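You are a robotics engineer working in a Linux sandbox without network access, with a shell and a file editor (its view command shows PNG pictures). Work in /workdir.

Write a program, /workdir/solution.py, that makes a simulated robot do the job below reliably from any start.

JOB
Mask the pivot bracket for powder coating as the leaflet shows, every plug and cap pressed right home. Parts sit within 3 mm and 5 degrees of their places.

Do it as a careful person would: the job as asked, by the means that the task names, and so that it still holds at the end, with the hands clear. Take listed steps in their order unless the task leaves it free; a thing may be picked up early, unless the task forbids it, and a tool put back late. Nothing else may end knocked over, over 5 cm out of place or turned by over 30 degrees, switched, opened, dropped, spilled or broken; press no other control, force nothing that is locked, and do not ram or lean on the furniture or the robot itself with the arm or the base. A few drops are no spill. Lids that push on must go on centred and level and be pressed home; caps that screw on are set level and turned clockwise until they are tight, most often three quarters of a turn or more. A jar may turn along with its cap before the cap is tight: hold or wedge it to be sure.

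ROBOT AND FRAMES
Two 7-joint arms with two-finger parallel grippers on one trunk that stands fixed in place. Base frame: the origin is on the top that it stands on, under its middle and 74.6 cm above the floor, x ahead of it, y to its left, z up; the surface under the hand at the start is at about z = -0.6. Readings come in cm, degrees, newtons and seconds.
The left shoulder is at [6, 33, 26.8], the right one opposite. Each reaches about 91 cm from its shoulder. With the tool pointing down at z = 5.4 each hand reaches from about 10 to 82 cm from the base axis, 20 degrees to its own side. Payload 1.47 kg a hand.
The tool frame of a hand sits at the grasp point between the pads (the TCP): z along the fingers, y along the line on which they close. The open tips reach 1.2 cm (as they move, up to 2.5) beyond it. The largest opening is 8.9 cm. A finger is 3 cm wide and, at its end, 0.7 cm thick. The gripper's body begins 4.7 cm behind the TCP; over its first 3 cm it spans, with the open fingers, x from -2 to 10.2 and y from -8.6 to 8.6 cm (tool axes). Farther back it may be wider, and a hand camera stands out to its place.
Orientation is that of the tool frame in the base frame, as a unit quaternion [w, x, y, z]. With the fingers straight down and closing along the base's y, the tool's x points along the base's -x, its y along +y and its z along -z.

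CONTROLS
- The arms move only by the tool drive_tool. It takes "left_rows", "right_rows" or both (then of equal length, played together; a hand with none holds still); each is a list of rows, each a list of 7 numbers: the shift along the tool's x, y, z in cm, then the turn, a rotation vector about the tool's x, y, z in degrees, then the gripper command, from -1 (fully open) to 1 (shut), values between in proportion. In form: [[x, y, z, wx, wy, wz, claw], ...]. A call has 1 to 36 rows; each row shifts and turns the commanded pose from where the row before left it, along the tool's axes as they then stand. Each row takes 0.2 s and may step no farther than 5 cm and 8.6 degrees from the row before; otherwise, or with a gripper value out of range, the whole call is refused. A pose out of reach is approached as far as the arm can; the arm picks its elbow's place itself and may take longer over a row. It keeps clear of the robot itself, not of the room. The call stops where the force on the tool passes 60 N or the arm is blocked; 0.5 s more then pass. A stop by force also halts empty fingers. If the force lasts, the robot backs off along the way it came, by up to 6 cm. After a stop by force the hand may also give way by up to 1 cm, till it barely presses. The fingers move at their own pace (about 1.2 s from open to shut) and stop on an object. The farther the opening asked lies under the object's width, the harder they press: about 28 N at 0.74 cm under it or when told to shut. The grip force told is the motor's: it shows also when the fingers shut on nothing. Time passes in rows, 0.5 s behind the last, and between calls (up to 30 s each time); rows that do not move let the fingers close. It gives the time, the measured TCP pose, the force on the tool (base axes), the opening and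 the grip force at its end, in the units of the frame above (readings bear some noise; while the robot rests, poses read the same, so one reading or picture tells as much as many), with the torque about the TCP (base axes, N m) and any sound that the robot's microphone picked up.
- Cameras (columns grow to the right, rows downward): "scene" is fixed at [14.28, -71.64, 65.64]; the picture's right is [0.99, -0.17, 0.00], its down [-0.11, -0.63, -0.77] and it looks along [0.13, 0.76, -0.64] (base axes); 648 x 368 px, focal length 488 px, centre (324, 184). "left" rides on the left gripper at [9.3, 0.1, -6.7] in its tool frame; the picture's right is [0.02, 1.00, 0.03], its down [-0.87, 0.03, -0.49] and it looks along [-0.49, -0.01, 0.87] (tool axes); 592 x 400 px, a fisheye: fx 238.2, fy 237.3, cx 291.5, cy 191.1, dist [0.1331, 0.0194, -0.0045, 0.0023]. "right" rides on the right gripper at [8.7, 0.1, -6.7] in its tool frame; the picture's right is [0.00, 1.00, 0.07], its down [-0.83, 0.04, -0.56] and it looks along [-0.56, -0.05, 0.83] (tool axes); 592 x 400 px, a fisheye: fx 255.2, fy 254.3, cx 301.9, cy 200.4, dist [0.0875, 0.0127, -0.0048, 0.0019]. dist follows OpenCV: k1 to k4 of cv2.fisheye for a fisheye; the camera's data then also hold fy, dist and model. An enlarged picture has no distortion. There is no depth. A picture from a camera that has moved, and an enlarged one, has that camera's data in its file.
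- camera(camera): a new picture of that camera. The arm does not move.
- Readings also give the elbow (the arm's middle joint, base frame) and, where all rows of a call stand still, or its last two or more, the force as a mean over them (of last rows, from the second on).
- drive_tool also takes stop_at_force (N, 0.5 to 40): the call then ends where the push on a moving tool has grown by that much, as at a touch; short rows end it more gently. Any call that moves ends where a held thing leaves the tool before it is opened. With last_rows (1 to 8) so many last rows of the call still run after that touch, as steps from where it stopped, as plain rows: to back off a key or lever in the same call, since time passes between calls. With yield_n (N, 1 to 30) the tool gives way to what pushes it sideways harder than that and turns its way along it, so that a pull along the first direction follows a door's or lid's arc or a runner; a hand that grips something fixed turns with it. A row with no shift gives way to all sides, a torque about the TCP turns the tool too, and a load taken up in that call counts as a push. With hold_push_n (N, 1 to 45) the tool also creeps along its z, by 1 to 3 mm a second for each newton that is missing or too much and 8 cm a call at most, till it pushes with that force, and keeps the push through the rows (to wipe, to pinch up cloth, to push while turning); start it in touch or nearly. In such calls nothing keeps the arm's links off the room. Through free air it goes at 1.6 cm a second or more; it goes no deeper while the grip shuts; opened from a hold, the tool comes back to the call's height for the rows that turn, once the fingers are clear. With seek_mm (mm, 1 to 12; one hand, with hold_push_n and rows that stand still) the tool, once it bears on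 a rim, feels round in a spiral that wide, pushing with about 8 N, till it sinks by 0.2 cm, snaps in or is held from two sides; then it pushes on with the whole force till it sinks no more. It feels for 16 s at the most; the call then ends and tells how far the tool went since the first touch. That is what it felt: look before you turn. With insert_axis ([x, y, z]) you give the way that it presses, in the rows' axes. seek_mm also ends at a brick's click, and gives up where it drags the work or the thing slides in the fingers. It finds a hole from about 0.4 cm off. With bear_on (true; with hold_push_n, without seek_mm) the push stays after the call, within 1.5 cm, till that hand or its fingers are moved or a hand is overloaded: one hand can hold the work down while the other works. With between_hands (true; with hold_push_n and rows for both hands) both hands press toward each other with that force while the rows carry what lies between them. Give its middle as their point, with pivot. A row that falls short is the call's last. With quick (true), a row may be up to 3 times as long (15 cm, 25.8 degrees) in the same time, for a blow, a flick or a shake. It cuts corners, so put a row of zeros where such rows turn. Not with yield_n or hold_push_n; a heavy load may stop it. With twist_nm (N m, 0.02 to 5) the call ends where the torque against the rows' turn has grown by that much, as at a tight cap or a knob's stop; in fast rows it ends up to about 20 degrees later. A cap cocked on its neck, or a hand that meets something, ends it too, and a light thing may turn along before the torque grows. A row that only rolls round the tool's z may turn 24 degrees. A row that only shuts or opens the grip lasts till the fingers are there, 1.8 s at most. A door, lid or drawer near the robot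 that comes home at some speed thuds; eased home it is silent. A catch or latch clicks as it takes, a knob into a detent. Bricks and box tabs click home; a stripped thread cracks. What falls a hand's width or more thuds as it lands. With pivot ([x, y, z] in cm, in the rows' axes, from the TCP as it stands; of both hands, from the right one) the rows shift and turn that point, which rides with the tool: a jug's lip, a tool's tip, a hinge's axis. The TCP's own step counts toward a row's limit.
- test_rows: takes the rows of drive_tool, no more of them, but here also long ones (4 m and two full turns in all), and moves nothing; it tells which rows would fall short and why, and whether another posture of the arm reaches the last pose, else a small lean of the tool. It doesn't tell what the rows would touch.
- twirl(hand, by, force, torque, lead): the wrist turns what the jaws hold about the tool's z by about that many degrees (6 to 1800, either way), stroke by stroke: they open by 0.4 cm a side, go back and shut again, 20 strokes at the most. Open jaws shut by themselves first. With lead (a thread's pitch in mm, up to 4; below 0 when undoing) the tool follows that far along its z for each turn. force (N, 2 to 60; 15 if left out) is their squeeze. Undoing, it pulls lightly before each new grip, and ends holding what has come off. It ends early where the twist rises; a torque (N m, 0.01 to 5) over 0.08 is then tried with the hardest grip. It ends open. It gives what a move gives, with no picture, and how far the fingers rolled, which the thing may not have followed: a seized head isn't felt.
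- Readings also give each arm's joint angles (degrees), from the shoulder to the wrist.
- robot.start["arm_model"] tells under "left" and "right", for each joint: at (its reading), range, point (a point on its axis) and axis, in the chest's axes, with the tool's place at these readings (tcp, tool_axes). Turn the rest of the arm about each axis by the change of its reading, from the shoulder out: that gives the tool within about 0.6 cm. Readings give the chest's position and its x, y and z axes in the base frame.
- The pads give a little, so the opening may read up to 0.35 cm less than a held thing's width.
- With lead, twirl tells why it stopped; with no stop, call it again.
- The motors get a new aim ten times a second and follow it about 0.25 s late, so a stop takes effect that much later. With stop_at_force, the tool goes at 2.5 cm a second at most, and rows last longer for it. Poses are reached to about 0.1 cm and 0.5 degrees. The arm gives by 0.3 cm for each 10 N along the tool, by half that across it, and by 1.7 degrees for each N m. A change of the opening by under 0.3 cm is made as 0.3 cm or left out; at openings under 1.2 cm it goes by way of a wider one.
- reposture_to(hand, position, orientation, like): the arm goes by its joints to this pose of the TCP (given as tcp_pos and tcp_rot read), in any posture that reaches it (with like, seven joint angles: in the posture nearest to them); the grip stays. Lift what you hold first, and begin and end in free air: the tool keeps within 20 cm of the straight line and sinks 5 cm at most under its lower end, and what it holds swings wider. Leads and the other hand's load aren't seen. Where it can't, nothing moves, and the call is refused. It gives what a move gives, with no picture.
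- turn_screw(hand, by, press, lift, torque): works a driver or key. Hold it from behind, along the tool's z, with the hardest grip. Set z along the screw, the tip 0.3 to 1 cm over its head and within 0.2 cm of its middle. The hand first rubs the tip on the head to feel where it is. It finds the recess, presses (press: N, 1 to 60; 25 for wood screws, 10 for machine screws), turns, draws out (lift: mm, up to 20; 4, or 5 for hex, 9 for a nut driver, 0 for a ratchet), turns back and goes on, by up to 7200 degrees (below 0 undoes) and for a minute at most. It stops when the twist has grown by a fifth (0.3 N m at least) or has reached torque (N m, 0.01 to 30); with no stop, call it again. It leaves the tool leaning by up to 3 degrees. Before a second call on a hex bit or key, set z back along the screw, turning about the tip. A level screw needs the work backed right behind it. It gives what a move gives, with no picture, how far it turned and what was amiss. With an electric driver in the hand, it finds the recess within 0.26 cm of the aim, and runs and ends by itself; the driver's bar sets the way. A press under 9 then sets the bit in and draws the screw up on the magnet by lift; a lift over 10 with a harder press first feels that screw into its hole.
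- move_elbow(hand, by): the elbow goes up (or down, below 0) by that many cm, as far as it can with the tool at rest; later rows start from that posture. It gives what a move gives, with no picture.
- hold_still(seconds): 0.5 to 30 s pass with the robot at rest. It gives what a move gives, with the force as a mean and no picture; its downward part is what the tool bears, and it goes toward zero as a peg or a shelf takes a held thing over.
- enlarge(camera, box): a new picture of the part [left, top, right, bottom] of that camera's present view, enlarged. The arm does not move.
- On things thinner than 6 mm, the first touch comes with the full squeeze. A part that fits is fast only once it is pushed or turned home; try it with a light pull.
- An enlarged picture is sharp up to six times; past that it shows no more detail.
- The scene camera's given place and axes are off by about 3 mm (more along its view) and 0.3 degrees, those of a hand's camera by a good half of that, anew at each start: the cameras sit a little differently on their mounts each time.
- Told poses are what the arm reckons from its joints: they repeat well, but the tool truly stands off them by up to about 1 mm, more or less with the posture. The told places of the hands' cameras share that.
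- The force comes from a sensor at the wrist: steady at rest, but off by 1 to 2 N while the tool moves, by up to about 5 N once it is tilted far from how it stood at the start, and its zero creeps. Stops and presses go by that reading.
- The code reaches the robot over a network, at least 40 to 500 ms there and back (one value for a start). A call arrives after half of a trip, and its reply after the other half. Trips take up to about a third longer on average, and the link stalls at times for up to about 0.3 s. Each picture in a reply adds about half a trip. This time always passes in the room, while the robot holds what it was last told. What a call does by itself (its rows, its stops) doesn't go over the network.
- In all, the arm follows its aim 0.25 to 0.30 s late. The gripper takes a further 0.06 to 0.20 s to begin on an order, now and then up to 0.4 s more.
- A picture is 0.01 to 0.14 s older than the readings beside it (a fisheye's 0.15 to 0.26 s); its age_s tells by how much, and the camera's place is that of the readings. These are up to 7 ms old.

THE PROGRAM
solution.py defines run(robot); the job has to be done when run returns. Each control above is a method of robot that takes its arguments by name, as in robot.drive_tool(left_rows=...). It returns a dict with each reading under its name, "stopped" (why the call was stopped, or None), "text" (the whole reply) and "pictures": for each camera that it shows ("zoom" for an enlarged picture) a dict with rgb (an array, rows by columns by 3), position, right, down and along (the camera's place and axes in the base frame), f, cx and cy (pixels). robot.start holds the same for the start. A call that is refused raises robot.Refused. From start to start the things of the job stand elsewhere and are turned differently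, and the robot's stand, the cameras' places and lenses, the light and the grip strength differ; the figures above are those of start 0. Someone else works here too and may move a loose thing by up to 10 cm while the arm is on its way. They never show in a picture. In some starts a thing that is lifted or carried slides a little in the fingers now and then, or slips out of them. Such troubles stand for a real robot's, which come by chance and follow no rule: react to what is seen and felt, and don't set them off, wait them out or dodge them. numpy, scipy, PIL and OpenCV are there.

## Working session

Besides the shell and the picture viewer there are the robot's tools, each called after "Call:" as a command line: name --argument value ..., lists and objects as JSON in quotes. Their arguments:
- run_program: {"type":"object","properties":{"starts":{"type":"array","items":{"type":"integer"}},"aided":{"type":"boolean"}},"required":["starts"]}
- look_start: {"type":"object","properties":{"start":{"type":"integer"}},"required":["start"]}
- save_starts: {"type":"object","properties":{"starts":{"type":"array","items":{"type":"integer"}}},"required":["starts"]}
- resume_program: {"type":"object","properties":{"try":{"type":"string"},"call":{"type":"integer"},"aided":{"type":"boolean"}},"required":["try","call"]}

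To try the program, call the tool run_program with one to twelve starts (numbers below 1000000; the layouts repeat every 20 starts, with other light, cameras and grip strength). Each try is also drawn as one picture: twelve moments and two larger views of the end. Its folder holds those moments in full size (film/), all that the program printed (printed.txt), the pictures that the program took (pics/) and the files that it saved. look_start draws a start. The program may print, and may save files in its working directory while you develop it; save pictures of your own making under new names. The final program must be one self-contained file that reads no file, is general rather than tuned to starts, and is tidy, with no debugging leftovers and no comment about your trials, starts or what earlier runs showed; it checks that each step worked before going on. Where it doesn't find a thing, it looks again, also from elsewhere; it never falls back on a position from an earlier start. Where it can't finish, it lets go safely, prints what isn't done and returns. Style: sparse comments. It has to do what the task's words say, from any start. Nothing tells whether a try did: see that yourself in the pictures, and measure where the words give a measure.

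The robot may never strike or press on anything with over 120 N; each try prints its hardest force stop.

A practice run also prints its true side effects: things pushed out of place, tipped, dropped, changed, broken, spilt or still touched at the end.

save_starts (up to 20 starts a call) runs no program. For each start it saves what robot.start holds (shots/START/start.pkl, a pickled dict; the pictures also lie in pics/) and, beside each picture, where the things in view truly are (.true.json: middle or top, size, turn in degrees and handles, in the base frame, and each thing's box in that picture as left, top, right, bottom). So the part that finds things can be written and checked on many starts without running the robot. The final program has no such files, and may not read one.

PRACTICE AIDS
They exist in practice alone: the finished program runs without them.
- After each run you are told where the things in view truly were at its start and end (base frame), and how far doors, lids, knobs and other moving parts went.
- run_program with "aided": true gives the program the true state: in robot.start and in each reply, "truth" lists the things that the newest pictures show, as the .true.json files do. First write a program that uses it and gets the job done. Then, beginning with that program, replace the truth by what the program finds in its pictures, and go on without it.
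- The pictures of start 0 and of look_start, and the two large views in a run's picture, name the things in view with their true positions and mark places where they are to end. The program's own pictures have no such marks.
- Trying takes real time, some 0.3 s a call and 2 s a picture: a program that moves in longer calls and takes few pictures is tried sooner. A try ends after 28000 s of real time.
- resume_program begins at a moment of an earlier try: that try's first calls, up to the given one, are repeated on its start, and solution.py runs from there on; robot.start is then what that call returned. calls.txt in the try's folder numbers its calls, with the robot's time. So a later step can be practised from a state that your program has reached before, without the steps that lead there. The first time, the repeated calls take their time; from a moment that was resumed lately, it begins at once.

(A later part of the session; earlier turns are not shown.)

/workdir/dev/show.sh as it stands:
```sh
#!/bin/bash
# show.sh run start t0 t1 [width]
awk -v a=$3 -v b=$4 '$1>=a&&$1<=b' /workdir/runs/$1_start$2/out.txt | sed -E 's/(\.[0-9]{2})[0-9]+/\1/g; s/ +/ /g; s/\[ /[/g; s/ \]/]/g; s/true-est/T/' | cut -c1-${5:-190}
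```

```bash
cd /workdir && cat src/c_parts.py
```

```text
class Kind:
    """A kind of plug or cap: its profile as (distance from the middle toward the nose, radius)."""

    def __init__(self, name, profile, held, rests):
        self.name, self.is_plug = name, name.endswith('plug')
        self.half = profile[-1][0] / 2
        self.profile = np.array(profile, float) - [self.half, 0]
        self.radius, self.widest = profile[1][1], self.profile[:, 1].max()
        self.held = held
        self.rests = rests

    def reach(self, axis, direction):
        """How far it stands out from its middle in a direction."""
        along = axis @ direction
        return (self.profile @ [along, np.sqrt(max(0, 1 - along ** 2))]).max()


def plug(name, head, flange, shank, rests):
    return Kind(name, [(0, head - 0.17), (0.18, head), (1.92, head), (1.92, flange), (2.19, flange),
                       (2.19, shank), (2.92, shank), (3.4, shank - 0.17)], 1.92, rests)


def cap(name, radius, length):
    return Kind(name, [(0, radius - 0.16), (0.21, radius), (length - 0.24, radius),
                       (length - 0.24, radius + 0.08), (length, radius + 0.08)], length - 0.24, [0])


BLUE = plug('medium plug', 0.8, 1.15, 0.8, [11, -20])
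GREEN = plug('large plug', 1.0, 1.5, 1.2, [-20, 15])
RED = plug('small plug', 0.65, 0.85, 0.5, [6])
YELLOW = cap('thin cap', 0.67, 2.77)
ORANGE = cap('wide cap', 0.97, 3.36)
KINDS = [BLUE, GREEN, RED, YELLOW, ORANGE]
SHANK = 1.2
WIDE_SEARCH = (0.5, 0.4, 0.25, 0.15, 0.1, 0.06)


def across(axis):
    u = unit(np.cross(axis, Z if abs(axis[2]) < 0.9 else X))
    return u, np.cross(axis, u)


class Part:
    """A plug or cap with its middle and the direction from its back to its nose.

    A sunk plug has its shank in a hole.
    """

    def __init__(self, kind, centre, axis, sunk=False, score=0.0):
        self.kind, self.centre, self.axis = kind, np.array(centre, float), unit(axis)
        self.sunk, self.score = sunk, score
        self.profile = kind.profile[:5] if sunk else kind.profile

    def posed(self, centre, axis, score=0.0):
        return Part(self.kind, centre, axis, self.sunk, score)

    def carried(self, tcp, axes):
        """Where it is, if its own pose is that in a tool's frame."""
        return self.posed(tcp + axes @ self.centre, axes @ self.axis)

    def in_tool(self, tcp, axes):
        return Part(self.kind, (self.centre - tcp) @ axes, self.axis @ axes, score=self.score)

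    @property
    def nose(self):
        return self.at(2 * self.kind.half)

    @property
    def upright(self):
        return abs(self.axis[2]) > 0.97

    def at(self, distance):
        """The point on its axis at a distance from its back."""
        return self.centre + (distance - self.kind.half) * self.axis

    def rings(self, count):
        u, v = across(self.axis)
        return [circle(self.centre + s * self.axis, r, count, u, v) for s, r in self.profile]

    def paint(self, view, canvas, corner, zoom):
        rings = (view.project([ring[0] for ring in self.rings(36)]) - corner) * zoom
        for a, b in zip(rings, rings[1:]):
            cv2.fillConvexPoly(canvas, cv2.convexHull(np.rint(np.r_[a, b] * 16).astype(np.int32)), 1, cv2.LINE_8, 4)
        return canvas

    def stencil(self, view, per_cm):
        """Its silhouette on a small square of its own, with that square's corner and zoom."""
        zoom, half = per_cm / view.pixels_per_cm(self.centre), int(2.9 * per_cm)
        corner = view.project(self.centre) - half / zoom
        return self.paint(view, np.zeros((2 * half + 1,) * 2, np.uint8), corner, zoom), corner, zoom

    def contour(self, view):
        """Its points on the silhouette, their pixels and the outward normals there."""
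        curves = self.rings(32)
        side = unit(np.cross(self.axis, view.eye - self.centre))
        front = np.cross(side, self.axis)
        for (s0, r0), (s1, r1) in zip(self.profile, self.profile[1:]):
            lean = r0 / max((view.eye - self.centre) @ front, 1e-6)
            if r0 == r1 and lean < 1:
                for k in (1, -1):
                    foot = self.centre + r0 * (lean * front + k * np.sqrt(1 - lean ** 2) * side)
                    curves.append(line(foot + s0 * self.axis, foot + s1 * self.axis, int((s1 - s0) / 0.2) + 1))
        points, along = joined(curves)
        pixels, normals = image_normals(view, points, along)
        mask, corner, zoom = self.stencil(view, 110)
        ahead, behind = (sample(mask, (pixels - corner) * zoom + k * normals).astype(int) for k in (1.6, -1.6))
        keep = (ahead != behind) & view.shows(points, -0.03)
        return points[keep], pixels[keep], (normals * (behind - ahead)[:, None])[keep]


class Palette:
    """Tells the parts' colours from the mat, the metal and the wood as one camera sees them."""

    def __init__(self, views, bench):
        pixels = np.vstack([cv2.blur(v.rgb, (5, 5))[::4, ::4].reshape(-1, 3) for v in views]) + 8.0
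        tint = hues(pixels[pixels.mean(1) > 35])
        cast = np.median(tint[np.abs(tint).max(1) < 0.3], 0)
        self.gain = np.exp([-cast[0], 0, cast[1]]).astype(np.float32)
        self.bench, self.last_wood = bench, np.array([0.12, 0.35])

    def balanced(self, view, blur=1.0):
        return (cv2.GaussianBlur(view.rgb.astype(np.float32), (0, 0), blur) + 8) * self.gain

    def wood(self, view):
        """The boards' hues, which shift with each picture's exposure."""
        tops = self.bench.board_tops()
        tops = tops[view.shows(tops)]
        tint = hues(sample(self.balanced(view), view.project(tops)))
        tint = tint[(tint.sum(1) > 0.15) & (tint[:, 0] < 0.4) & (tint[:, 1] < 0.65)]
        if len(tint) > 15:
            self.last_wood = np.median(tint, 0)
        return self.last_wood

    @staticmethod
    def mask(tint, wood, kind):
        red, yellow = np.moveaxis(tint, -1, 0)
        if kind is BLUE:
            return (red < -0.2) & (yellow < -0.22)
        if kind is GREEN:
            return (red < -0.35) & (yellow > 0.15)
        if kind is YELLOW:
            return (yellow - wood[1] - 0.9 * np.maximum(red - wood[0], 0) > 0.23) & (red < 0.55) & (red > -0.15)
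        return ndimage.binary_fill_holes(red > (0.5 if kind is RED else min(wood[0] + 0.26, 0.41)))

    def strength(self, view, kind):
        """An image that is high on this kind and about zero or less on everything round it."""
        r, g, b = np.moveaxis(self.balanced(view, 0.8), -1, 0)
        if kind in (BLUE, GREEN):
            return np.maximum((b if kind is BLUE else g) - r, -5)
        ratios = np.exp(self.wood(view))
        return np.maximum(np.minimum(g, 1.1 * r) - b * ratios[1] if kind is YELLOW else r - g * ratios[0], -5)

    def purity(self, view, kind):
        """Likewise, but as high in the shade as in the light."""
        return 100 * self.strength(view, kind) / self.balanced(view, 0.8).max(-1)


def refine(part, views, images, priors, reaches=(0.3, 0.2, 0.12, 0.08, 0.06)):
    """Fits a part's silhouette; priors(centre, axis) holds it to what is known.

    The part's score tells how much of its outline is met.
    """
    for reach in reaches:
        found, (u, v) = [], across(part.axis)
        for view, image in zip(views, images):
            points, pixels, normals = part.contour(view)
            if len(points) < 8:
                return part.posed(part.centre, part.axis)
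            per_cm = view.pixels_per_cm(part.centre)
            slopes, offsets = profiles(image, pixels, normals, max(2, reach * per_cm))
            offset, strength = strongest(-slopes, offsets)
            weight = np.clip(strength / max(0.5 * np.percentile(strength, 75), 3) - 0.3, 0, 1)
            edge = pixels + offset[:, None] * normals
            found.append((view, points - part.centre, edge, normals, weight, min(1, 40 / per_cm)))

        def moved(x):
            return part.centre + x[:3], turn(30 * (x[3] * u + x[4] * v))

        def misses(x):
            centre, rot = moved(x)
            return [((view.project(centre + p @ rot.T) - q) * n).sum(1) * scale for view, p, q, n, _, scale in found]

        x = robust_step(lambda x: np.concatenate([m * f[4] for m, f in zip(misses(x), found)]),
                        lambda x: priors(moved(x)[0], moved(x)[1] @ part.axis), np.zeros(5), reach * 40, 0.6)
        x /= max(1, np.abs(x).max() / 0.6)
        score = min(np.mean((f[4] > 0) / (1 + (m / 1.2) ** 2)) for m, f in zip(misses(x), found))
        part = part.posed(moved(x)[0], moved(x)[1] @ part.axis, score)
    return part


def at_rest(guess, sink, lean):
    """Priors that hold a part to the height and slope of a guess."""
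    def priors(centre, axis):
        slope = (axis - guess.axis)[:2] if abs(guess.axis[2]) > 0.9 else (axis - guess.axis)[2:]
        return np.r_[(centre - guess.centre) / [2, 2, sink], slope / np.radians(lean)]
    return priors


def settle_pose(options, views, images):
    """Of the poses that fit a first view, the one that a second view bears out best."""
    fits = []
    for option in options:
        again = refine(option, views[1:], images[1:], at_rest(option, 0.01, 0.2), WIDE_SEARCH)
        apart = norm(again.centre - option.centre) + between(again.axis, option.axis) / 50
        score = (option.score + again.score) / 2 - 0.5 * max(apart - 0.2, 0) - 0.04 * (option.axis[2] > 0.9)
        fits.append(option.posed((option.centre + again.centre) / 2, option.axis + again.axis, score))
    if max(fit.score for fit in fits) < 0.65:
        for fit in list(fits):
            free = refine(fit, views, images, at_rest(fit, 1, 10), WIDE_SEARCH[:3] + WIDE_SEARCH)
            rests = abs(free.centre[2] - fit.centre[2]) < 0.35 and between(free.axis, fit.axis) < 7
            fits.append(fit.posed(fit.centre, fit.axis, free.score + 0.1) if rests else free)
    return max(fits, key=lambda fit: fit.score)


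def resting_poses(kind, view, pixel, floors):
    """The ways in which a part seen at a pixel may rest on these heights."""
    axes = [-Z, Z] + [level(yaw) * np.cos(np.radians(rise)) + Z * np.sin(np.radians(rise))
                      for rise in kind.rests for yaw in range(0, 360, 15)]
    for floor, has_holes in floors:
        for axis in axes:
            yield Part(kind, view.at_height(pixel, floor + kind.reach(axis, -Z)), axis)
        if has_holes and kind.is_plug:
            yield Part(kind, view.at_height(pixel, floor + kind.half - SHANK), -Z, sunk=True)


def best_overlaps(guesses, view, mask, pixel):
    """Shifts each guess to where it best covers the mask near a pixel; the best come first."""
    per_cm = view.pixels_per_cm(guesses[0].centre)
    zoom, size, play = 14 / per_cm, 85, 28
    corner = pixel - (size // 2) / zoom
    warp = np.c_[np.eye(2) * zoom, play - corner * zoom]
    patch = cv2.warpAffine(cv2.blur(mask.astype(np.float32), (int(1 / zoom) | 1,) * 2), warp, (size + 2 * play,) * 2)
    shifted = []
    for guess in guesses:
        inside = guess.paint(view, np.zeros((size, size), np.uint8), corner, zoom)
        ring = cv2.dilate(inside, np.ones((5, 5), np.uint8)) - inside
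        weights = (inside / max(inside.sum(), 1) - 0.6 * ring / max(ring.sum(), 1)).astype(np.float32)
        _, score, _, at = cv2.minMaxLoc(cv2.matchTemplate(patch, weights, cv2.TM_CCORR))
        centre = view.at_height(pixel + (np.array(at) - play) / zoom, guess.centre[2])
        shifted.append(guess.posed(centre, guess.axis, score))
    return sorted(shifted, key=lambda p: -p.score)


def distinct(parts, count):
    kept = []
    for part in parts:
        if len(kept) < count and part.score > parts[0].score - 0.15 and not any(
                between(part.axis, k.axis) < 25 and abs(part.centre[2] - k.centre[2]) < 0.3 for k in kept):
            kept.append(part)
    return kept


def find_parts(view, palette, bench):
    """The parts that a view shows. Each has its likely poses in .options, the best first."""
    tint, wood, parts = hues(palette.balanced(view)), palette.wood(view), []
    for kind in KINDS:
        per_cm = view.pixels_per_cm(view.at_height(np.array(view.rgb.shape[:2]) / 2, bench.table))
        brush = cv2.getStructuringElement(cv2.MORPH_ELLIPSE, (int(0.45 * per_cm) | 1,) * 2)
        mask, image = palette.mask(tint, wood, kind).astype(np.uint8), palette.strength(view, kind)
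        for _ in range(14):
            blobs = cv2.morphologyEx(mask, cv2.MORPH_OPEN, brush)
            count, labels, stats, middles = cv2.connectedComponentsWithStats(blobs)
            if count < 2:
                break
            k = stats[1:, cv2.CC_STAT_AREA].argmax() + 1
            blob, pixel = labels == k, middles[k]
            spot = view.at_height(pixel, bench.table + 2)
            area = stats[k, cv2.CC_STAT_AREA] / view.pixels_per_cm(spot) ** 2
            redness = np.median(tint[blob][:, 0])
            wrong_red = (kind is RED and redness < 0.65) or (kind is ORANGE and redness > 0.98)
            done = blob.astype(np.uint8)
            if 1.5 * kind.radius ** 2 < area < 30 and not wrong_red and bench.may_hold(view, pixel):
                guesses = list(resting_poses(kind, view, pixel, bench.floors(view, pixel)))
                near = mask * cv2.dilate(done, brush, iterations=2)
                options = [refine(g, [view], [image], at_rest(g, 0.01, 0.2), (0.25, 0.15, 0.08))
                           for g in distinct(best_overlaps(guesses, view, near, pixel), 6)]
                options.sort(key=lambda p: 0.05 * (p.axis[2] > 0.9) - p.score)
                part = options[0]
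                cover = part.paint(view, np.zeros_like(mask), 0, 1)
                if part.score > 0.45 and near[cover > 0].mean() > 0.6:
                    part.options, part.redness, done = options, redness, cover
                    parts.append(part)
            mask[cv2.dilate(done, brush) > 0] = 0
    parts.sort(key=lambda p: -p.score - 0.6 * (p.redness - 0.82) * (p.kind is RED))
    kept = []
    for part in parts:
        if all(view.spacing(part.centre, other.centre) > 0.9 for other in kept):
            kept.append(part)
    return kept
```

```bash
cd /workdir && cat src/d_bench.py
```

```text
BOARD_TOP = 1.8
PLUG_BOARD, PEG_BOARD, TUB = (8.2, 8.2), (8.2, 6.0), (5.4, 5.4)
PEGS = [(x, y, BOARD_TOP) for x in (-5.2, 0, 5.2) for y in (-3, 3)]
PEG_RADII = [0.58, 0.58, 0.3, 0.3, 0.3, 0.3]
TUB_TOP = 9.7
LEAFLET_SLOPE = 1.85
BRACKET_BOXES = [((-7.4, -13.6, -3), (7.8, 13.6, -1.2)), ((-6.8, -13, -3), (7.2, 13, 0)), ((3.2, -13, 0), (7.2, 13, 6)),
                 ((-1.2, 11.8, -3), (1.2, 16.3, 1.4)), ((-1.2, -16.3, -3), (1.2, -11.8, 1.4))]


def board_edges(half, eye):
    """The edges of a board's top, the foot of the sides that face an eye, and the tops of its pegs."""
    feet = [(points, along) for points, along in rectangle(half, 0, 0.8)
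            if np.cross(along[0], Z) @ (eye - points[0]) > 3]
    pegs = [circle(peg + Z, radius - 0.06, 14) for peg, radius in zip(PEGS, PEG_RADII) if half == PEG_BOARD]
    return joined(rectangle(half, BOARD_TOP, 0.5) + feet + pegs)


def box_distance(points, low, high):
    gap = np.maximum(np.array(low) - points, points - np.array(high))
    return norm(np.maximum(gap, 0), axis=-1) + np.minimum(gap.max(-1), 0)


def block(frame, low, high):
    return lambda points: box_distance(frame.local(points), low, high)


def rod(foot, axis, length, radius):
    def distance(points):
        along = (points - foot) @ axis
        out = np.sqrt(np.maximum(((points - foot) ** 2).sum(-1) - along ** 2, 0))
        return box_distance(np.stack([along, out], -1), (0, -radius), (length, radius))
    return distance


def clearance(points, solids):
    """The least distance, up to 2 cm, of each set of points from any of the solids."""
    middle = points.reshape(-1, 3).mean(0)
    span = norm(points - middle, axis=-1).max() + 2
    return np.min([np.full(points.shape[:-2], 2.0)] + [s(points).min(-1) for s in solids if s(middle) < span], 0)


class Seat:
    """A place on the bracket for a plug or cap, with the way along which it goes on."""

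    def __init__(self, name, kind, base, way, stroke, rank=0):
        self.name, self.kind, self.stroke, self.rank = name, kind, stroke, rank
        self.local = Part(kind, base + way * (SHANK * kind.is_plug - kind.half), way)
        self.entry = 0.65 if kind.is_plug else 1.3
        self.empty()

    def empty(self):
        self.filled = self.snapped = self.pressed = False
        self.tries = self.presses = 0

    def part(self, frame, depth=None):
        """Its part with the nose a depth past the first touch; right home if none is given."""
        home = self.local.carried(frame.origin, frame.axes)
        return home.posed(home.centre + home.axis * (0 if depth is None else depth - self.stroke), home.axis)


class Bench:
    """What stands on the bench."""

    def __init__(self, bracket, columns):
        self.bracket, self.columns = bracket, columns
        self.boards = {}
        self.leaflet = Frame(bracket.world([10, 0, -PLATE_OVER_TABLE]), bracket.yaw)
        self.tub = None
        self.parts = []
        self.seats = ([Seat('side port', BLUE, base, X, SHANK) for base in BRACKET_PORTS]
                      + [Seat('middle bore', GREEN, BRACKET_BORE, -Z, SHANK)]
                      + [Seat('hole', RED, base, -Z, SHANK, base[2] > 0) for base in BRACKET_HOLES]
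                      + [Seat('stud', YELLOW, base, -Z, 2.2, base[0] < 0) for base in BRACKET_STUDS]
                      + [Seat('pin', ORANGE, base, -Z, 2.8) for base in BRACKET_PINS])

    @property
    def table(self):
        return self.bracket.origin[2] - PLATE_OVER_TABLE

    def all_parts(self, skip=None):
        """The loose and the seated parts, without one part or seat."""
        seated = [seat.part(self.bracket) for seat in self.seats if seat.filled and seat is not skip]
        return [part for part in self.parts if part is not skip] + seated

    def note(self, parts, apart):
        """Adds parts to the loose ones, unless they are known already."""
        for part in sorted(parts, key=lambda p: -p.score):
            if all(norm((part.centre - other.centre)[:2]) > apart for other in self.all_parts()):
                self.parts.append(part)

    def find_furniture(self, views):
        images, flat = [np.log(grey(v)) for v in views], (self.table, self.table)
        rim = outline([(8, 21, 8 * LEAFLET_SLOPE), (0, 21, 0.1), (0, -21, 0.1), (8, -21, 8 * LEAFLET_SLOPE)], 2)
        x, y, _ = self.leaflet.origin
        frame, score = match_outline(views, images, rim,
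                                     [(x - 6, x + 18), (y - 27, y + 27), flat, (-48, 48)], [1.5, 1.5, 1, 4], 0.4)
        if score > 0.6:
            self.leaflet = frame
        frame, score = match_outline(views, images, rectangle(TUB, TUB_TOP, 1.5),
                                     [(20, 75), (36, 66), flat, (-45, 45)], [1.5, 1.5, 1, 10], 0.4, TUB_TOP)
        self.tub = frame if score > 0.68 else None

    def find_board(self, half, views, palettes, ranges):
        """Looks for a board within ranges of x, y and yaw; tells whether it is there."""
        images = [np.clip(hues(p.balanced(v)).sum(-1), 0, 0.35) + 0.15 * np.log(grey(v))
                  for v, p in zip(views, palettes)]
        for other in set(self.boards) - {half}:
            rim = self.boards[other].world(joined(rectangle(other, BOARD_TOP, 2) + rectangle(other, 0, 2))[0])
            for view, image in zip(views, images):
                if ((rim - view.eye) @ view.axes[:, 2]).min() > 1:
                    cv2.fillConvexPoly(image, cv2.convexHull(view.project(rim).astype(np.int32)), float('nan'))
        top, ranges = rectangle(half, BOARD_TOP, 1.2), [*ranges[:2], (self.table, self.table), ranges[2]]
        frame, score = match_outline(views, images, top, ranges, [1.5, 1.5, 1, 9], 0.35, BOARD_TOP)
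        rim = frame.world(joined(top)[0])
        seen = np.any([v.shows(rim) for v in views], 0).mean()
        if seen < 0.55 or score < 0.7 * seen:
            return False
        if half == PEG_BOARD:
            frame = min((frame, Frame(frame.origin, frame.yaw + 180)), key=lambda f: self.light_on_wide_pegs(f, views))

        def place(x):
            return Frame(frame.origin + x * [1, 1, 0], frame.yaw + 8 * x[2])

        nearest = sorted(views, key=lambda v: norm(v.eye - frame.origin))[:2]
        shift, _ = fit_edges(nearest, lambda eye: board_edges(half, eye), place, lambda x: x / 0.3,
                             np.zeros(3), (0.6, 0.3, 0.15))
        self.boards[half] = place(shift)
        return True

    def board_tops(self):
        return np.array([frame.world((x, y, BOARD_TOP)) for (a, b), frame in self.boards.items()
                         for x in np.arange(0.7 - a, a - 0.5) for y in np.arange(0.7 - b, b - 0.5)]).reshape(-1, 3)

    @staticmethod
    def light_on_wide_pegs(frame, views):
        tops = frame.world(joined([circle(np.add(peg, Z), 0.42, 12) for peg in PEGS[:2]])[0])
        lights = [sample(np.log(grey(v)), v.project(tops[v.shows(tops)])) for v in views]
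        return np.mean(np.concatenate(lights + [[5.0]]))

    def floors(self, view, pixel):
        """The heights on which a part seen at a pixel may rest, and whether they have holes."""
        tops = [(frame, (0, 0), half, BOARD_TOP, half == PLUG_BOARD) for half, frame in self.boards.items()]
        tops += [(self.bracket, (-1.8, 0), (5, 13), 0, True), (self.bracket, (5.2, 0), (2, 13), 6, True),
                 (self.bracket, (0, 0), (1, 1), 1.8, True)]
        floors, bare = [], True
        for frame, middle, half, z, holes in tops:
            outside = (np.abs(frame.local(view.at_height(pixel, frame.origin[2] + z + 1))[:2] - middle) - half).max()
            if outside < 1.2:
                floors.append((frame.origin[2] + z, holes))
            bare &= outside > -1.2
        return floors + [(self.table, False)] * bool(bare)

    def may_hold(self, view, pixel):
        """Whether a pixel shows the part of the bench that the hands work on, not the leaflet."""
        spot = view.at_height(pixel, self.table + 1)
        sight = spot + np.linspace(0, 1, 60)[:, None] * (view.eye - spot)
        return -3 < spot[0] < 72 and abs(spot[1]) < 62 and self.leaflet_distance(sight).min() > 0

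    def leaflet_distance(self, points):
        local = self.leaflet.local(points)
        above = local @ unit([-LEAFLET_SLOPE, 0, 1])
        return np.maximum(box_distance(local, (0, -21, -5), (19.3, 21, 26.5)), above)

    def grounds(self):
        """The solids with level tops, whose heights are known well."""
        return ([lambda points: points[..., 2] - self.table]
                + [block(frame, (-x, -y, -5), (x, y, BOARD_TOP)) for (x, y), frame in self.boards.items()]
                + [block(self.bracket, *box) for box in BRACKET_BOXES])

    def obstacles(self, skip=None):
        """All other solids, without one part or seat."""
        frame = self.bracket
        solids = [self.leaflet_distance, rod(frame.origin, Z, 1.8, 1.95)]
        solids += [rod(foot, Z, 40, 6.2) for foot in self.columns]
        solids += [rod(frame.world(port), frame.axes[:, 0], 1.6, 1.45) for port in BRACKET_PORTS]
        solids += [rod(seat.part(frame).nose, Z, seat.stroke, seat.kind.radius - 0.27)
                   for seat in self.seats if not seat.kind.is_plug and seat is not skip]
        if self.tub:
            solids.append(block(self.tub, (-6, -6, -5), (6, 6, TUB_TOP)))
        if PEG_BOARD in self.boards:
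            solids += [rod(peg, Z, 1.0, radius) for peg, radius in zip(self.boards[PEG_BOARD].world(PEGS), PEG_RADII)
                       if not (isinstance(skip, Part) and norm((skip.centre - peg)[:2]) < 0.5)]
        for part in self.all_parts(skip):
            solids += [rod(part.at(0), part.axis, 2 * part.kind.half, part.kind.radius),
                       rod(part.at(part.kind.held), part.axis, 0.3, part.kind.widest)]
        return solids
```

Call:
run_program --starts '[55]' --aided true

```text
start 55: the program ran to its end; ended at 976 s after 961 calls; force stops 2, the hardest at 60 N; side effects: none; picture: runs/025_start55/film.png
truly, at the start (base frame, cm): medium masking plug middle [33.9, 15.7, 1.6], turned 108.0 degrees; medium masking plug middle [37.0, 11.1, 1.6], turned 82.0 degrees; large masking plug middle [44.0, 25.6, 1.0], turned 27.0 degrees; small masking plug middle [26.3, 17.2, 1.6], turned -105.0 degrees; small masking plug middle [29.4, 12.6, 1.6], turned -29.0 degrees; small masking plug middle [32.5, 8.0, 1.6], turned 167.0 degrees; small masking plug middle [20.8, 29.5, 0.1], turned 147.0 degrees; small masking plug middle [24.8, 9.5, 1.6], turned 174.0 degrees; thin masking cap middle [39.0, -36.5, 2.5], turned 50.0 degrees; thin masking cap middle [44.2, -44.0, 2.5], turned -175.0 degrees; thin masking cap middle [34.5, -42.3, 2.5], turned 171.0 degrees; thin masking cap middle [39.6, -46.4, 2.5], turned 4.0 degrees; wide masking cap middle [39.6, -33.3, 2.8], turned 59.0 degrees; wide masking cap middle [33.5, -34.9, 2.8], turned -77.0 degrees; plug board middle [29.4, 12.6, 0.2], turned -56.0 degrees; peg board middle [38.5, -39.4, 0.7], turned -57.0 degrees
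truly, at the end (base frame, cm): medium masking plug middle [41.9, -20.1, 5.5], turned 105.0 degrees; medium masking plug middle [37.0, -1.5, 5.5], turned 105.0 degrees; large masking plug middle [38.4, -11.1, 4.0], turned -62.0 degrees; small masking plug middle [31.4, -2.6, 2.2], turned -106.0 degrees; small masking plug middle [36.5, -21.9, 2.2], turned -42.0 degrees; small masking plug middle [33.6, -12.4, 2.2], turned 164.0 degrees; small masking plug middle [44.6, -14.1, 8.2], turned -124.0 degrees; small masking plug middle [42.3, -5.4, 8.2], turned 176.0 degrees; thin masking cap middle [32.5, -7.5, 3.1], turned 151.0 degrees; thin masking cap middle [37.1, -6.3, 3.1], turned -56.0 degrees; thin masking cap middle [35.0, -17.2, 3.1], turned -92.0 degrees; thin masking cap middle [39.7, -15.9, 3.1], turned -144.0 degrees; wide masking cap middle [40.7, 0.4, 9.4], turned 146.0 degrees; wide masking cap middle [46.1, -19.9, 9.4], turned 7.0 degrees; peg board middle [38.5, -39.4, 0.7], turned -57.0 degrees; offcuts tub middle [51.7, 48.0, 4.3], turned -71.0 degrees
```

```bash
cd /workdir && dev/show.sh 025 55 0 260 210; ls runs/024_start55; awk '$2>95 && $2<240 && $4!="test_rows"' runs/024_start55/calls.txt | awk '{printf "%s:%s:%s ", $1,$2,substr($4,1,3)}'
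```

```text
 39 cal <F [38.32 -11.1 1.67] 14.7> [0.15 -0.03 0.01 0. -0.02 -0.14]
 81 cal <F [38.42 -11.16 1.65] 14.6> [-0.02 -0.02 -0.22 -0.1 -0.03 0.06]
 81 stock (<F [29.34 12.55 -0.75] 34.1> <F [38.36 -39.42 -0.75] 302.8>) <F [54.28 -12.57 -0.75] 6.5> <F [51.97 48.09 -0.75] 19.4> [2, 1, 5, 4, 2] 12s
 81 FIT <medium plug [36.93 11.16 1.54] tilt 0 h 39 s0.81>
 102 looked left [2, 1, 5, 4, 2] 1s
 102 plan seat <medium plug [37.03 11.05 1.57] tilt 0 h 87 s0.85> T [-0.03 0.05 0.03] tilt 0 -> (2.32 <H 1.6 2.5> ([37.63 12.09 4.21] 240 60)) 0s
 116 picked [-1.66 0. 2.35] lean -60 w 1.56 16.7 T [-0.05 0. 0.01] tilt 0
 121 inspect < yaw -165 tilt -30 dheld [-0.03 0.06 -0.03] dlean 0.6 s0.62 dframe [-0.08 0.01 -0.06] w 1.59 17.4 T [-0.05 -0.02 -0.12] tilt 90
 126 push 5 0.46/6 lat [0.02 -0.02 0.03] 1N
 129 slid [0.21 -0.07 -0.04] tilt err 0 F [-12. -4.7 0.7] 1.59 17.1
 129 push 17 0.42/11 0.29/14 -0.13/13 lat [-0.03 0.05 -0.06] 1N
 131 slid [0.3 -0.07 -0.07] tilt err 3 F [-20.7 -5.3 3.5] 1.59 17.2
 135 slid [0.25 -0.05 -0.07] tilt err 7 F [-38.3 -7.3 1.9] 1.59 17.0
 137 ! ['heard: snap'] stopped in row 1 (left hand): the force on the tool passed its limit at 60 N (the readings F [-1.6 0.2 0.1]
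 137 slid [0.23 -0.02 -0.11] tilt err 3 F [-1.6 0.2 0.1] 1.59 17.7
 137 push 46 0.48/17 0.42/21 0.37/26 0.32/30 0.29/35 0.22/39 0.19/44 -0.11/2 lat [-0.04 0.1 -0.09] 1N
 151 push 12 0.45/6 0.43/11 0.42/16 lat [-0. -0.01 -0.01] 2N
 153 PRESSED <side port [1.1 9.6]> T [0.03 0.01 -0.07] tilt 90
 153 FIT <medium plug [33.94 15.6 1.57] tilt 0 h 121 s0.78>
 158 looked left [1, 1, 5, 4, 2] 1s
 158 plan seat <medium plug [33.92 15.74 1.57] tilt 0 h 30 s0.83> T [-0.02 -0.04 0.03] tilt 0 -> (2.32 <H 1.6 2.5> ([34.23 16.9 4.21] 255 60)) 0s
 173 picked [-1.73 0. 2.35] lean -60 w 1.52 16.9 T [-0.03 -0.03 0.01] tilt 0
 178 inspect < yaw -165 tilt -30 dheld [-0.03 0.04 -0.04] dlean -0.5 s0.79 dframe [-0.04 0.1 -0.] w 1.56 17.6 T [-0.01 -0.04 -0.09] tilt 90
 185 push 5 0.48/4 0.45/7 lat [-0.02 -0.04 -0.04] 2N
 188 slid [0.18 -0.01 -0.13] tilt err 1 F [-13.5 -5.2 1.9] 1.56 17.7
 188 push 17 0.42/10 0.33/13 0.13/14 0.02/15 lat [0.01 0.04 0.02] 3N
 194 slid [0.24 -0.04 -0.2] tilt err 5 F [-28.3 -7.5 0.9] 1.56 17.3
 197 ! [] stopped in row 2 (left hand): the arm was blocked; the commanded pose is now the measured F [-1.4 -0.2 0.8]
 197 push 46 0.40/16 0.38/19 0.35/22 0.30/26 0.27/29 0.20/31 0.16/35 0.15/1 lat [-0.02 0.03 -0.04] 1N
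 202 seated True T [-0.33 -0.21 -0.1] tilt 94
 218 ! ['heard: snap'] F [-32.3 -7.9 5.2]
 218 push 50 0.99/4 0.98/9 0.98/11 0.93/14 0.91/18 0.90/20 0.88/24 0.83/27 0.80/30 0.78/34 0.36/33 lat [0. -0.01 -0.18] 5N
 221 PRESSED <side port [1.1 -9.6]> T [0.07 -0.11 0.] tilt 90
 221 FIT <large plug [44.02 25.7 0.97] tilt 0 h 125 s0.41>
 228 looked left [0, 1, 5, 4, 2] 1s
 228 plan seat <large plug [44. 25.7 0.98] tilt 0 h 21 s0.86> T [-0. -0.1 0.02] tilt 0 -> (0.12 <H 2.0 2.9> ([44. 25.7 3.47] 285 0)) 0s
 240 picked [0.01 -0. 2.45] lean 0 w 1.93 18.2 T [-0.01 0.03 0.] tilt 0
 246 inspect < yaw -165 tilt -0 dheld [-0.02 0.05 -0.02] dlean -0.8 s0.74 dframe [-0.19 0.08 0.02] w 1.96 19.0 T [0.03 -0.05 -0.02] tilt 1
 251 push 5 0.82/4 0.78/9 lat [0.02 -0.07 -0.] 2N
 253 inspect < yaw -165 tilt -0 dheld [-0.01 0.01 -0.] dlean -1.3 s0.80 dframe [-0.08 0.04 -0.] w 1.96 19.4 T [-0.01 -0.04 0.04] tilt 2
 259 push 5 0.64/2 0.55/9 lat [-0.08 -0.03 0.] 3N
calls.txt
film.png
printed.txt
solution.py
67:97.7:dri 68:97.8:enl 71:99.4:dri 72:99.5:enl 81:105.2:dri 82:105.3:enl 83:106.2:dri 84:108.2:dri 85:109.0:dri 86:109.7:dri 87:111.7:dri 88:112.5:dri 89:113.9:dri 90:115.5:dri 91:115.6:enl 94:120.5:dri 95:120.6:enl 96:121.9:dri 97:123.7:dri 98:124.7:dri 99:125.7:dri 100:126.7:dri 101:127.6:dri 102:128.6:dri 103:129.6:dri 104:130.6:dri 105:131.6:dri 106:132.6:dri 107:133.6:dri 108:134.6:dri 109:135.6:dri 110:136.5:dri 111:137.5:dri 112:138.3:dri 113:139.9:dri 114:141.7:dri 115:142.5:dri 117:145.0:dri 118:146.3:dri 119:147.7:dri 120:149.8:dri 121:150.8:dri 122:151.8:dri 123:152.7:dri 124:153.7:dri 125:154.7:dri 128:157.7:dri 129:157.8:enl 132:160.2:dri 133:160.3:enl 137:165.0:dri 138:165.1:enl 139:166.1:dri 140:167.9:dri 141:168.7:dri 142:169.4:dri 143:171.4:dri 144:172.2:dri 145:173.0:dri 146:174.4:dri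 147:176.0:dri 148:176.0:enl 151:181.3:dri 152:181.3:enl 153:182.4:dri 154:183.4:dri 155:184.4:dri 156:185.5:dri 157:186.6:dri 158:187.6:dri 159:188.6:dri 160:189.6:dri 161:190.6:dri 162:191.6:dri 163:192.6:dri 164:193.6:dri 165:194.6:dri 166:195.6:dri 167:196.6:dri 168:198.0:dri 169:199.0:dri 170:200.2:dri 171:201.0:dri 173:203.1:dri 174:203.2:enl 176:204.8:dri 177:204.9:enl 178:205.8:dri 179:207.2:dri 181:210.8:dri 182:211.6:dri 184:212.5:dri 185:213.3:dri 188:215.0:dri 189:215.1:enl 192:216.7:dri 193:216.7:enl 204:227.6:dri 205:228.4:dri 206:228.4:enl 207:229.3:dri 208:230.7:dri 210:234.7:dri 211:235.5:dri 214:237.2:dri 215:237.3:enl 218:238.9:dri 219:239.0:enl 
```

```bash
cd /workdir && cat > solution.py <<'E'
def run(robot):
    s=robot.start
    print('\n'.join(l for l in s['text'].split('\n') if not l.startswith(('right_','chest')))[:1100])
    r=robot.camera(camera='left')
    print([(t['name'],t['centre'],t['tilt']) for t in r.get('truth',[]) if 'medium' in t['name']])
E
```

```text
(no output)
```

Call:
resume_program --try "024_start55" --call 167 --aided true

```text
start 55: the program ran to its end; ended at 197 s after 1 calls; force stops 0; side effects: pm blue0 is still touched; picture: runs/026_start55/film.png
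truly, at the start (base frame, cm): medium masking plug middle [33.9, 15.7, 1.6], turned 108.0 degrees; medium masking plug middle [37.0, 11.1, 1.6], turned 82.0 degrees; large masking plug middle [44.0, 25.6, 1.0], turned 27.0 degrees; small masking plug middle [26.3, 17.2, 1.6], turned -105.0 degrees; small masking plug middle [29.4, 12.6, 1.6], turned -29.0 degrees; small masking plug middle [32.5, 8.0, 1.6], turned 167.0 degrees; small masking plug middle [20.8, 29.5, 0.1], turned 147.0 degrees; small masking plug middle [24.8, 9.5, 1.6], turned 174.0 degrees; thin masking cap middle [39.0, -36.5, 2.5], turned 50.0 degrees; thin masking cap middle [44.2, -44.0, 2.5], turned -175.0 degrees; thin masking cap middle [34.5, -42.3, 2.5], turned 171.0 degrees; thin masking cap middle [39.6, -46.4, 2.5], turned 4.0 degrees; wide masking cap middle [39.6, -33.3, 2.8], turned 59.0 degrees; wide masking cap middle [33.5, -34.9, 2.8], turned -77.0 degrees; plug board middle [29.4, 12.6, 0.2], turned -56.0 degrees; peg board middle [38.5, -39.4, 0.7], turned -57.0 degrees
truly, at the end (base frame, cm): medium masking plug middle [41.2, -20.3, 5.0], turned 141.0 degrees; medium masking plug middle [36.9, -1.6, 5.5], turned 110.0 degrees; large masking plug middle [44.0, 25.6, 1.0], turned 27.0 degrees; small masking plug middle [26.3, 17.2, 1.6], turned -105.0 degrees; small masking plug middle [29.4, 12.6, 1.6], turned -29.0 degrees; small masking plug middle [32.5, 8.0, 1.6], turned 167.0 degrees; small masking plug middle [20.8, 29.5, 0.1], turned 147.0 degrees; small masking plug middle [24.8, 9.5, 1.6], turned 174.0 degrees; thin masking cap middle [39.0, -36.5, 2.5], turned 50.0 degrees; thin masking cap middle [44.2, -44.0, 2.5], turned -175.0 degrees; thin masking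 cap middle [34.5, -42.3, 2.5], turned 171.0 degrees; thin masking cap middle [39.6, -46.4, 2.5], turned 4.0 degrees; wide masking cap middle [39.6, -33.3, 2.8], turned 59.0 degrees; wide masking cap middle [33.5, -34.9, 2.8], turned -77.0 degrees; peg board middle [38.5, -39.4, 0.7], turned -57.0 degrees; leaflet middle [63.9, -11.3, 12.6], turned -84.0 degrees
clock: 196.6
left_tcp_pos: [39.12, -20.81, 6.3]
left_tcp_rot: [0.233, -0.109, 0.965, 0.038]
left_ft_force: [-32.1, -2.4, -16.1]
left_ft_torque: [-0.11, 0.67, 0.13]
left_gripper_width: 1.56
left_grasp_force: 17.5
left_joint angles: [45.6, 44.3, 27.6, 88.5, -55.4, 60.7, -68.5]
left_elbow: [20.88, 14.3, 44.51]
left joints allow a turn about the tool's z of: [110.0, -290.0]
[('medium masking plug', [41.2, -20.3, 5.0], 117), ('medium masking plug', [36.9, -1.6, 5.5], 92)]
```

Call:
resume_program --try "024_start55" --call 168 --aided true

```text
start 55: the program ran to its end; ended at 198 s after 1 calls; force stops 0; side effects: pm blue0 is still touched; picture: runs/027_start55/film.png
truly, at the start (base frame, cm): medium masking plug middle [33.9, 15.7, 1.6], turned 108.0 degrees; medium masking plug middle [37.0, 11.1, 1.6], turned 82.0 degrees; large masking plug middle [44.0, 25.6, 1.0], turned 27.0 degrees; small masking plug middle [26.3, 17.2, 1.6], turned -105.0 degrees; small masking plug middle [29.4, 12.6, 1.6], turned -29.0 degrees; small masking plug middle [32.5, 8.0, 1.6], turned 167.0 degrees; small masking plug middle [20.8, 29.5, 0.1], turned 147.0 degrees; small masking plug middle [24.8, 9.5, 1.6], turned 174.0 degrees; thin masking cap middle [39.0, -36.5, 2.5], turned 50.0 degrees; thin masking cap middle [44.2, -44.0, 2.5], turned -175.0 degrees; thin masking cap middle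 [34.5, -42.3, 2.5], turned 171.0 degrees; thin masking cap middle [39.6, -46.4, 2.5], turned 4.0 degrees; wide masking cap middle [39.6, -33.3, 2.8], turned 59.0 degrees; wide masking cap middle [33.5, -34.9, 2.8], turned -77.0 degrees; plug board middle [29.4, 12.6, 0.2], turned -56.0 degrees; peg board middle [38.5, -39.4, 0.7], turned -57.0 degrees
truly, at the end (base frame, cm): medium masking plug middle [41.1, -20.3, 5.0], turned 141.0 degrees; medium masking plug middle [36.9, -1.6, 5.5], turned 110.0 degrees; large masking plug middle [44.0, 25.6, 1.0], turned 27.0 degrees; small masking plug middle [26.3, 17.2, 1.6], turned -105.0 degrees; small masking plug middle [29.4, 12.6, 1.6], turned -29.0 degrees; small masking plug middle [32.5, 8.0, 1.6], turned 167.0 degrees; small masking plug middle [20.8, 29.5, 0.1], turned 147.0 degrees; small masking plug middle [24.8, 9.5, 1.6], turned 174.0 degrees; thin masking cap middle [39.0, -36.5, 2.5], turned 50.0 degrees; thin masking cap middle [44.2, -44.0, 2.5], turned -175.0 degrees; thin masking cap middle [34.5, -42.3, 2.5], turned 171.0 degrees; thin masking cap middle [39.6, -46.4, 2.5], turned 4.0 degrees; wide masking cap middle [39.6, -33.3, 2.8], turned 59.0 degrees; wide masking cap middle [33.5, -34.9, 2.8], turned -77.0 degrees; peg board middle [38.5, -39.4, 0.7], turned -57.0 degrees; leaflet middle [63.9, -11.3, 12.6], turned -84.0 degrees
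clock: 198.0
left_tcp_pos: [39.04, -20.83, 6.3]
left_tcp_rot: [0.232, -0.109, 0.966, 0.038]
left_ft_force: [-2.0, 0.2, 0.2]
left_ft_torque: [-0.02, 0.0, 0.01]
left_gripper_width: 1.56
left_grasp_force: 17.5
left_joint angles: [45.7, 44.3, 27.5, 88.4, -55.0, 60.7, -68.8]
left_elbow: [20.88, 14.3, 44.51]
left joints allow a turn about the tool's z of: [110.0, -290.0]
stops so far: 1
stopped in row 2 (left hand): the arm was blocked; the commanded pose is now the measured one
[('medium masking plug', [41.1, -20.3, 5.0], 117), ('medium masking plug', [36.9, -1.6, 5.5], 92)]
```

Call:
resume_program --try "024_start55" --call 171 --aided true

```text
start 55: the program ran to its end; ended at 201 s after 1 calls; force stops 0; side effects: the hand isn't clear of pm blue0; picture: runs/028_start55/film.png
truly, at the start (base frame, cm): medium masking plug middle [33.9, 15.7, 1.6], turned 108.0 degrees; medium masking plug middle [37.0, 11.1, 1.6], turned 82.0 degrees; large masking plug middle [44.0, 25.6, 1.0], turned 27.0 degrees; small masking plug middle [26.3, 17.2, 1.6], turned -105.0 degrees; small masking plug middle [29.4, 12.6, 1.6], turned -29.0 degrees; small masking plug middle [32.5, 8.0, 1.6], turned 167.0 degrees; small masking plug middle [20.8, 29.5, 0.1], turned 147.0 degrees; small masking plug middle [24.8, 9.5, 1.6], turned 174.0 degrees; thin masking cap middle [39.0, -36.5, 2.5], turned 50.0 degrees; thin masking cap middle [44.2, -44.0, 2.5], turned -175.0 degrees; thin masking cap middle [34.5, -42.3, 2.5], turned 171.0 degrees; thin masking cap middle [39.6, -46.4, 2.5], turned 4.0 degrees; wide masking cap middle [39.6, -33.3, 2.8], turned 59.0 degrees; wide masking cap middle [33.5, -34.9, 2.8], turned -77.0 degrees; plug board middle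 [29.4, 12.6, 0.2], turned -56.0 degrees; peg board middle [38.5, -39.4, 0.7], turned -57.0 degrees
truly, at the end (base frame, cm): medium masking plug middle [41.0, -20.3, 3.5], turned 144.0 degrees; medium masking plug middle [36.9, -1.6, 5.5], turned 110.0 degrees; large masking plug middle [44.0, 25.6, 1.0], turned 27.0 degrees; small masking plug middle [26.3, 17.2, 1.6], turned -105.0 degrees; small masking plug middle [29.4, 12.6, 1.6], turned -29.0 degrees; small masking plug middle [32.5, 8.0, 1.6], turned 167.0 degrees; small masking plug middle [20.8, 29.5, 0.1], turned 147.0 degrees; small masking plug middle [24.8, 9.5, 1.6], turned 174.0 degrees; thin masking cap middle [39.0, -36.5, 2.5], turned 50.0 degrees; thin masking cap middle [44.2, -44.0, 2.5], turned -175.0 degrees; thin masking cap middle [34.5, -42.3, 2.5], turned 171.0 degrees; thin masking cap middle [39.6, -46.4, 2.5], turned 4.0 degrees; wide masking cap middle [39.6, -33.3, 2.8], turned 59.0 degrees; wide masking cap middle [33.5, -34.9, 2.8], turned -77.0 degrees; peg board middle [38.5, -39.4, 0.7], turned -57.0 degrees; leaflet middle [63.9, -11.3, 12.6], turned -84.0 degrees
clock: 201.0
left_tcp_pos: [38.85, -20.9, 6.31]
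left_tcp_rot: [0.233, -0.111, 0.966, 0.029]
left_ft_force: [0.0, -0.2, 0.5]
left_ft_torque: [0.02, 0.03, 0.02]
left_gripper_width: 2.28
left_grasp_force: 0.0
left_joint angles: [45.5, 43.6, 27.4, 89.7, -55.6, 59.3, -67.6]
left_elbow: [20.78, 14.5, 44.81]
left joints allow a turn about the tool's z of: [110.0, -290.0]
stops so far: 1
[('medium masking plug', [41.0, -20.3, 3.5], 146), ('medium masking plug', [36.9, -1.6, 5.5], 92)]
```

```bash
cd /workdir && grep -H "push 46" runs/02[0-5]_*/out.txt | sed -E 's/runs.//; s/.out.txt//; s/ +/ /g; s/\[ /[/g; s/ \]/]/g; s/0\.([0-9]{2})/.\1/g' | cut -c1-170
```

```text
020_start11: 134 push 46 .59/21 .38/23 .28/28 -.11/26 lat [-.03 .04 -.05] 4N
020_start11: 289 push 46 .53/21 .33/24 .21/26 .14/31 .10/33 .09/36 .07/40 .04/39 lat [.02 .04 -.07] 0N
020_start12: 196 push 46 .48/17 .39/22 .34/28 .30/35 -.04/36 lat [-.04 .04 -.06] 2N
020_start12: 258 push 46 .45/16 .41/20 .36/23 .30/26 .24/30 .20/33 .19/36 -.13/35 lat [.01 .09 .01] 3N
020_start14: 118 push 46 .19/14 lat [-.02 .04 -.04] 1N
020_start14: 176 push 46 .62/18 .52/20 .09/20 lat [.01 .01 -.03] 2N
020_start15: 126 push 46 .62/20 .24/19 lat [-.05 .03 -.09] 2N
020_start15: 184 push 46 .69/20 .66/24 .61/27 .18/26 lat [-.03 .05 -.05] 3N
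020_start8: 122 push 46 .43/16 .23/19 lat [0. .05 -0.] 2N
020_start8: 182 push 46 .34/15 lat [-.03 .04 -.06] 2N
020_start9: 124 push 46 .62/22 .58/26 .54/31 .10/29 lat [-.02 .03 -.03] 2N
020_start9: 181 push 46 .69/21 .66/24 .62/27 .57/31 .51/33 -.02/32 lat [-.05 -.02 -0.1] 4N
022_start16: 129 push 46 .66/25 .36/25 .33/32 -.07/29 lat [-.03 .05 -.06] 2N
022_start16: 194 push 46 .67/22 .58/26 .15/25 lat [-.03 .05 -.06] 1N
022_start17: 136 push 46 .37/15 .26/23 .17/28 .15/32 .13/37 .03/40 lat [-.03 .03 -.05] 4N
022_start17: 200 push 46 .58/12 .50/14 .31/16 -.05/16 lat [0. .03 -.02] 2N
022_start18: 145 push 46 .22/10 lat [-.03 0. -.04] 4N
022_start18: 204 push 46 .60/14 .23/14 lat [.01 .04 .01] 0N
022_start19: 136 push 46 .75/23 .34/20 lat [-.03 .01 -.06] 4N
022_start19: 194 push 46 .34/17 lat [-.05 .09 -.09] 4N
022_start31: 144 push 46 .48/19 .41/25 .36/28 .32/33 .27/39 -.09/40 lat [-.04 .08 -.08] 1N
022_start35: 171 push 46 .69/23 .65/27 .59/32 .03/28 lat [-.01 .11 -.03] 0N
022_start35: 246 push 46 .82/21 .77/24 .74/27 .69/30 .66/33 .57/37 .03/-5 lat [-.04 .12 -.08] 6N
023_start40: 148 push 46 .56/22 .36/25 .30/31 .25/34 -.10/41 lat [-.02 .04 -.04] 9N
023_start40: 213 push 46 .63/16 .61/20 .39/22 .33/27 .27/31 .22/35 .20/38 -.14/38 lat [0. .09 -0.] 2N
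023_start41: 164 push 46 .73/23 .68/27 .58/32 .18/29 lat [-.04 .07 -.07] 1N
023_start41: 231 push 46 .74/19 .70/24 .66/28 .62/30 .55/34 .13/32 lat [-.03 .05 -.05] 2N
023_start42: 138 push 46 .59/25 .18/22 lat [-.04 .03 -.07] 3N
023_start42: 192 push 46 .62/21 .21/19 lat [-0. -.03 -.01] 4N
023_start43: 172 push 46 .74/22 .67/28 .60/35 .57/37 .16/36 lat [-.06 .01 -.11] 2N
023_start43: 255 push 46 .63/24 .58/28 .57/32 .15/30 lat [-.05 .06 -0.1] 1N
023_start44: 149 push 46 .30/15 lat [-.03 .04 -.05] 2N
023_start44: 204 push 46 .60/14 .23/15 lat [-.04 .06 -.07] 4N
023_start45: 145 push 46 .62/21 .34/24 lat [-.04 .04 -.07] 4N
023_start45: 258 push 46 .61/18 .57/23 .51/27 .38/28 .20/32 lat [.01 -.01 -.04] 4N
023_start46: 144 push 46 .60/26 .50/32 .14/29 lat [-.05 .03 -0.1] 4N
023_start46: 203 push 46 .69/21 .64/26 .58/29 .54/33 .19/32 lat [-.03 0.1 -.07] 2N
023_start47: 146 push 46 .59/23 .54/29 .37/33 -.02/29 lat [-.03 .05 -.06] 4N
023_start47: 217 push 46 .66/22 .64/23 .58/27 .42/29 .27/32 .24/34 -.12/34 lat [-.01 .05 -.03] 1N
023_start48: 135 push 46 .65/24 .25/20 lat [-.04 .03 -.07] 2N
023_start48: 196 push 46 .65/21 .61/25 .56/28 .06/26 lat [-.04 .05 -.07] 2N
023_start49: 148 push 46 .66/23 .53/26 .44/32 .37/36 .34/42 -.01/43 lat [-.04 .01 -.07] 1N
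023_start49: 213 push 46 .67/18 .64/21 .62/24 .52/26 .38/29 .33/32 .32/34 .28/38 -.08/-1 lat [-.05 .05 -.06] 2N
025_start55: 137 push 46 .48/17 .42/21 .37/26 .32/30 .29/35 .22/39 .19/44 -.11/2 lat [-.04 0.1 -.09] 1N
025_start55: 197 push 46 .40/16 .38/19 .35/22 .30/26 .27/29 .20/31 .16/35 .15/1 lat [-.02 .03 -.04] 1N
```

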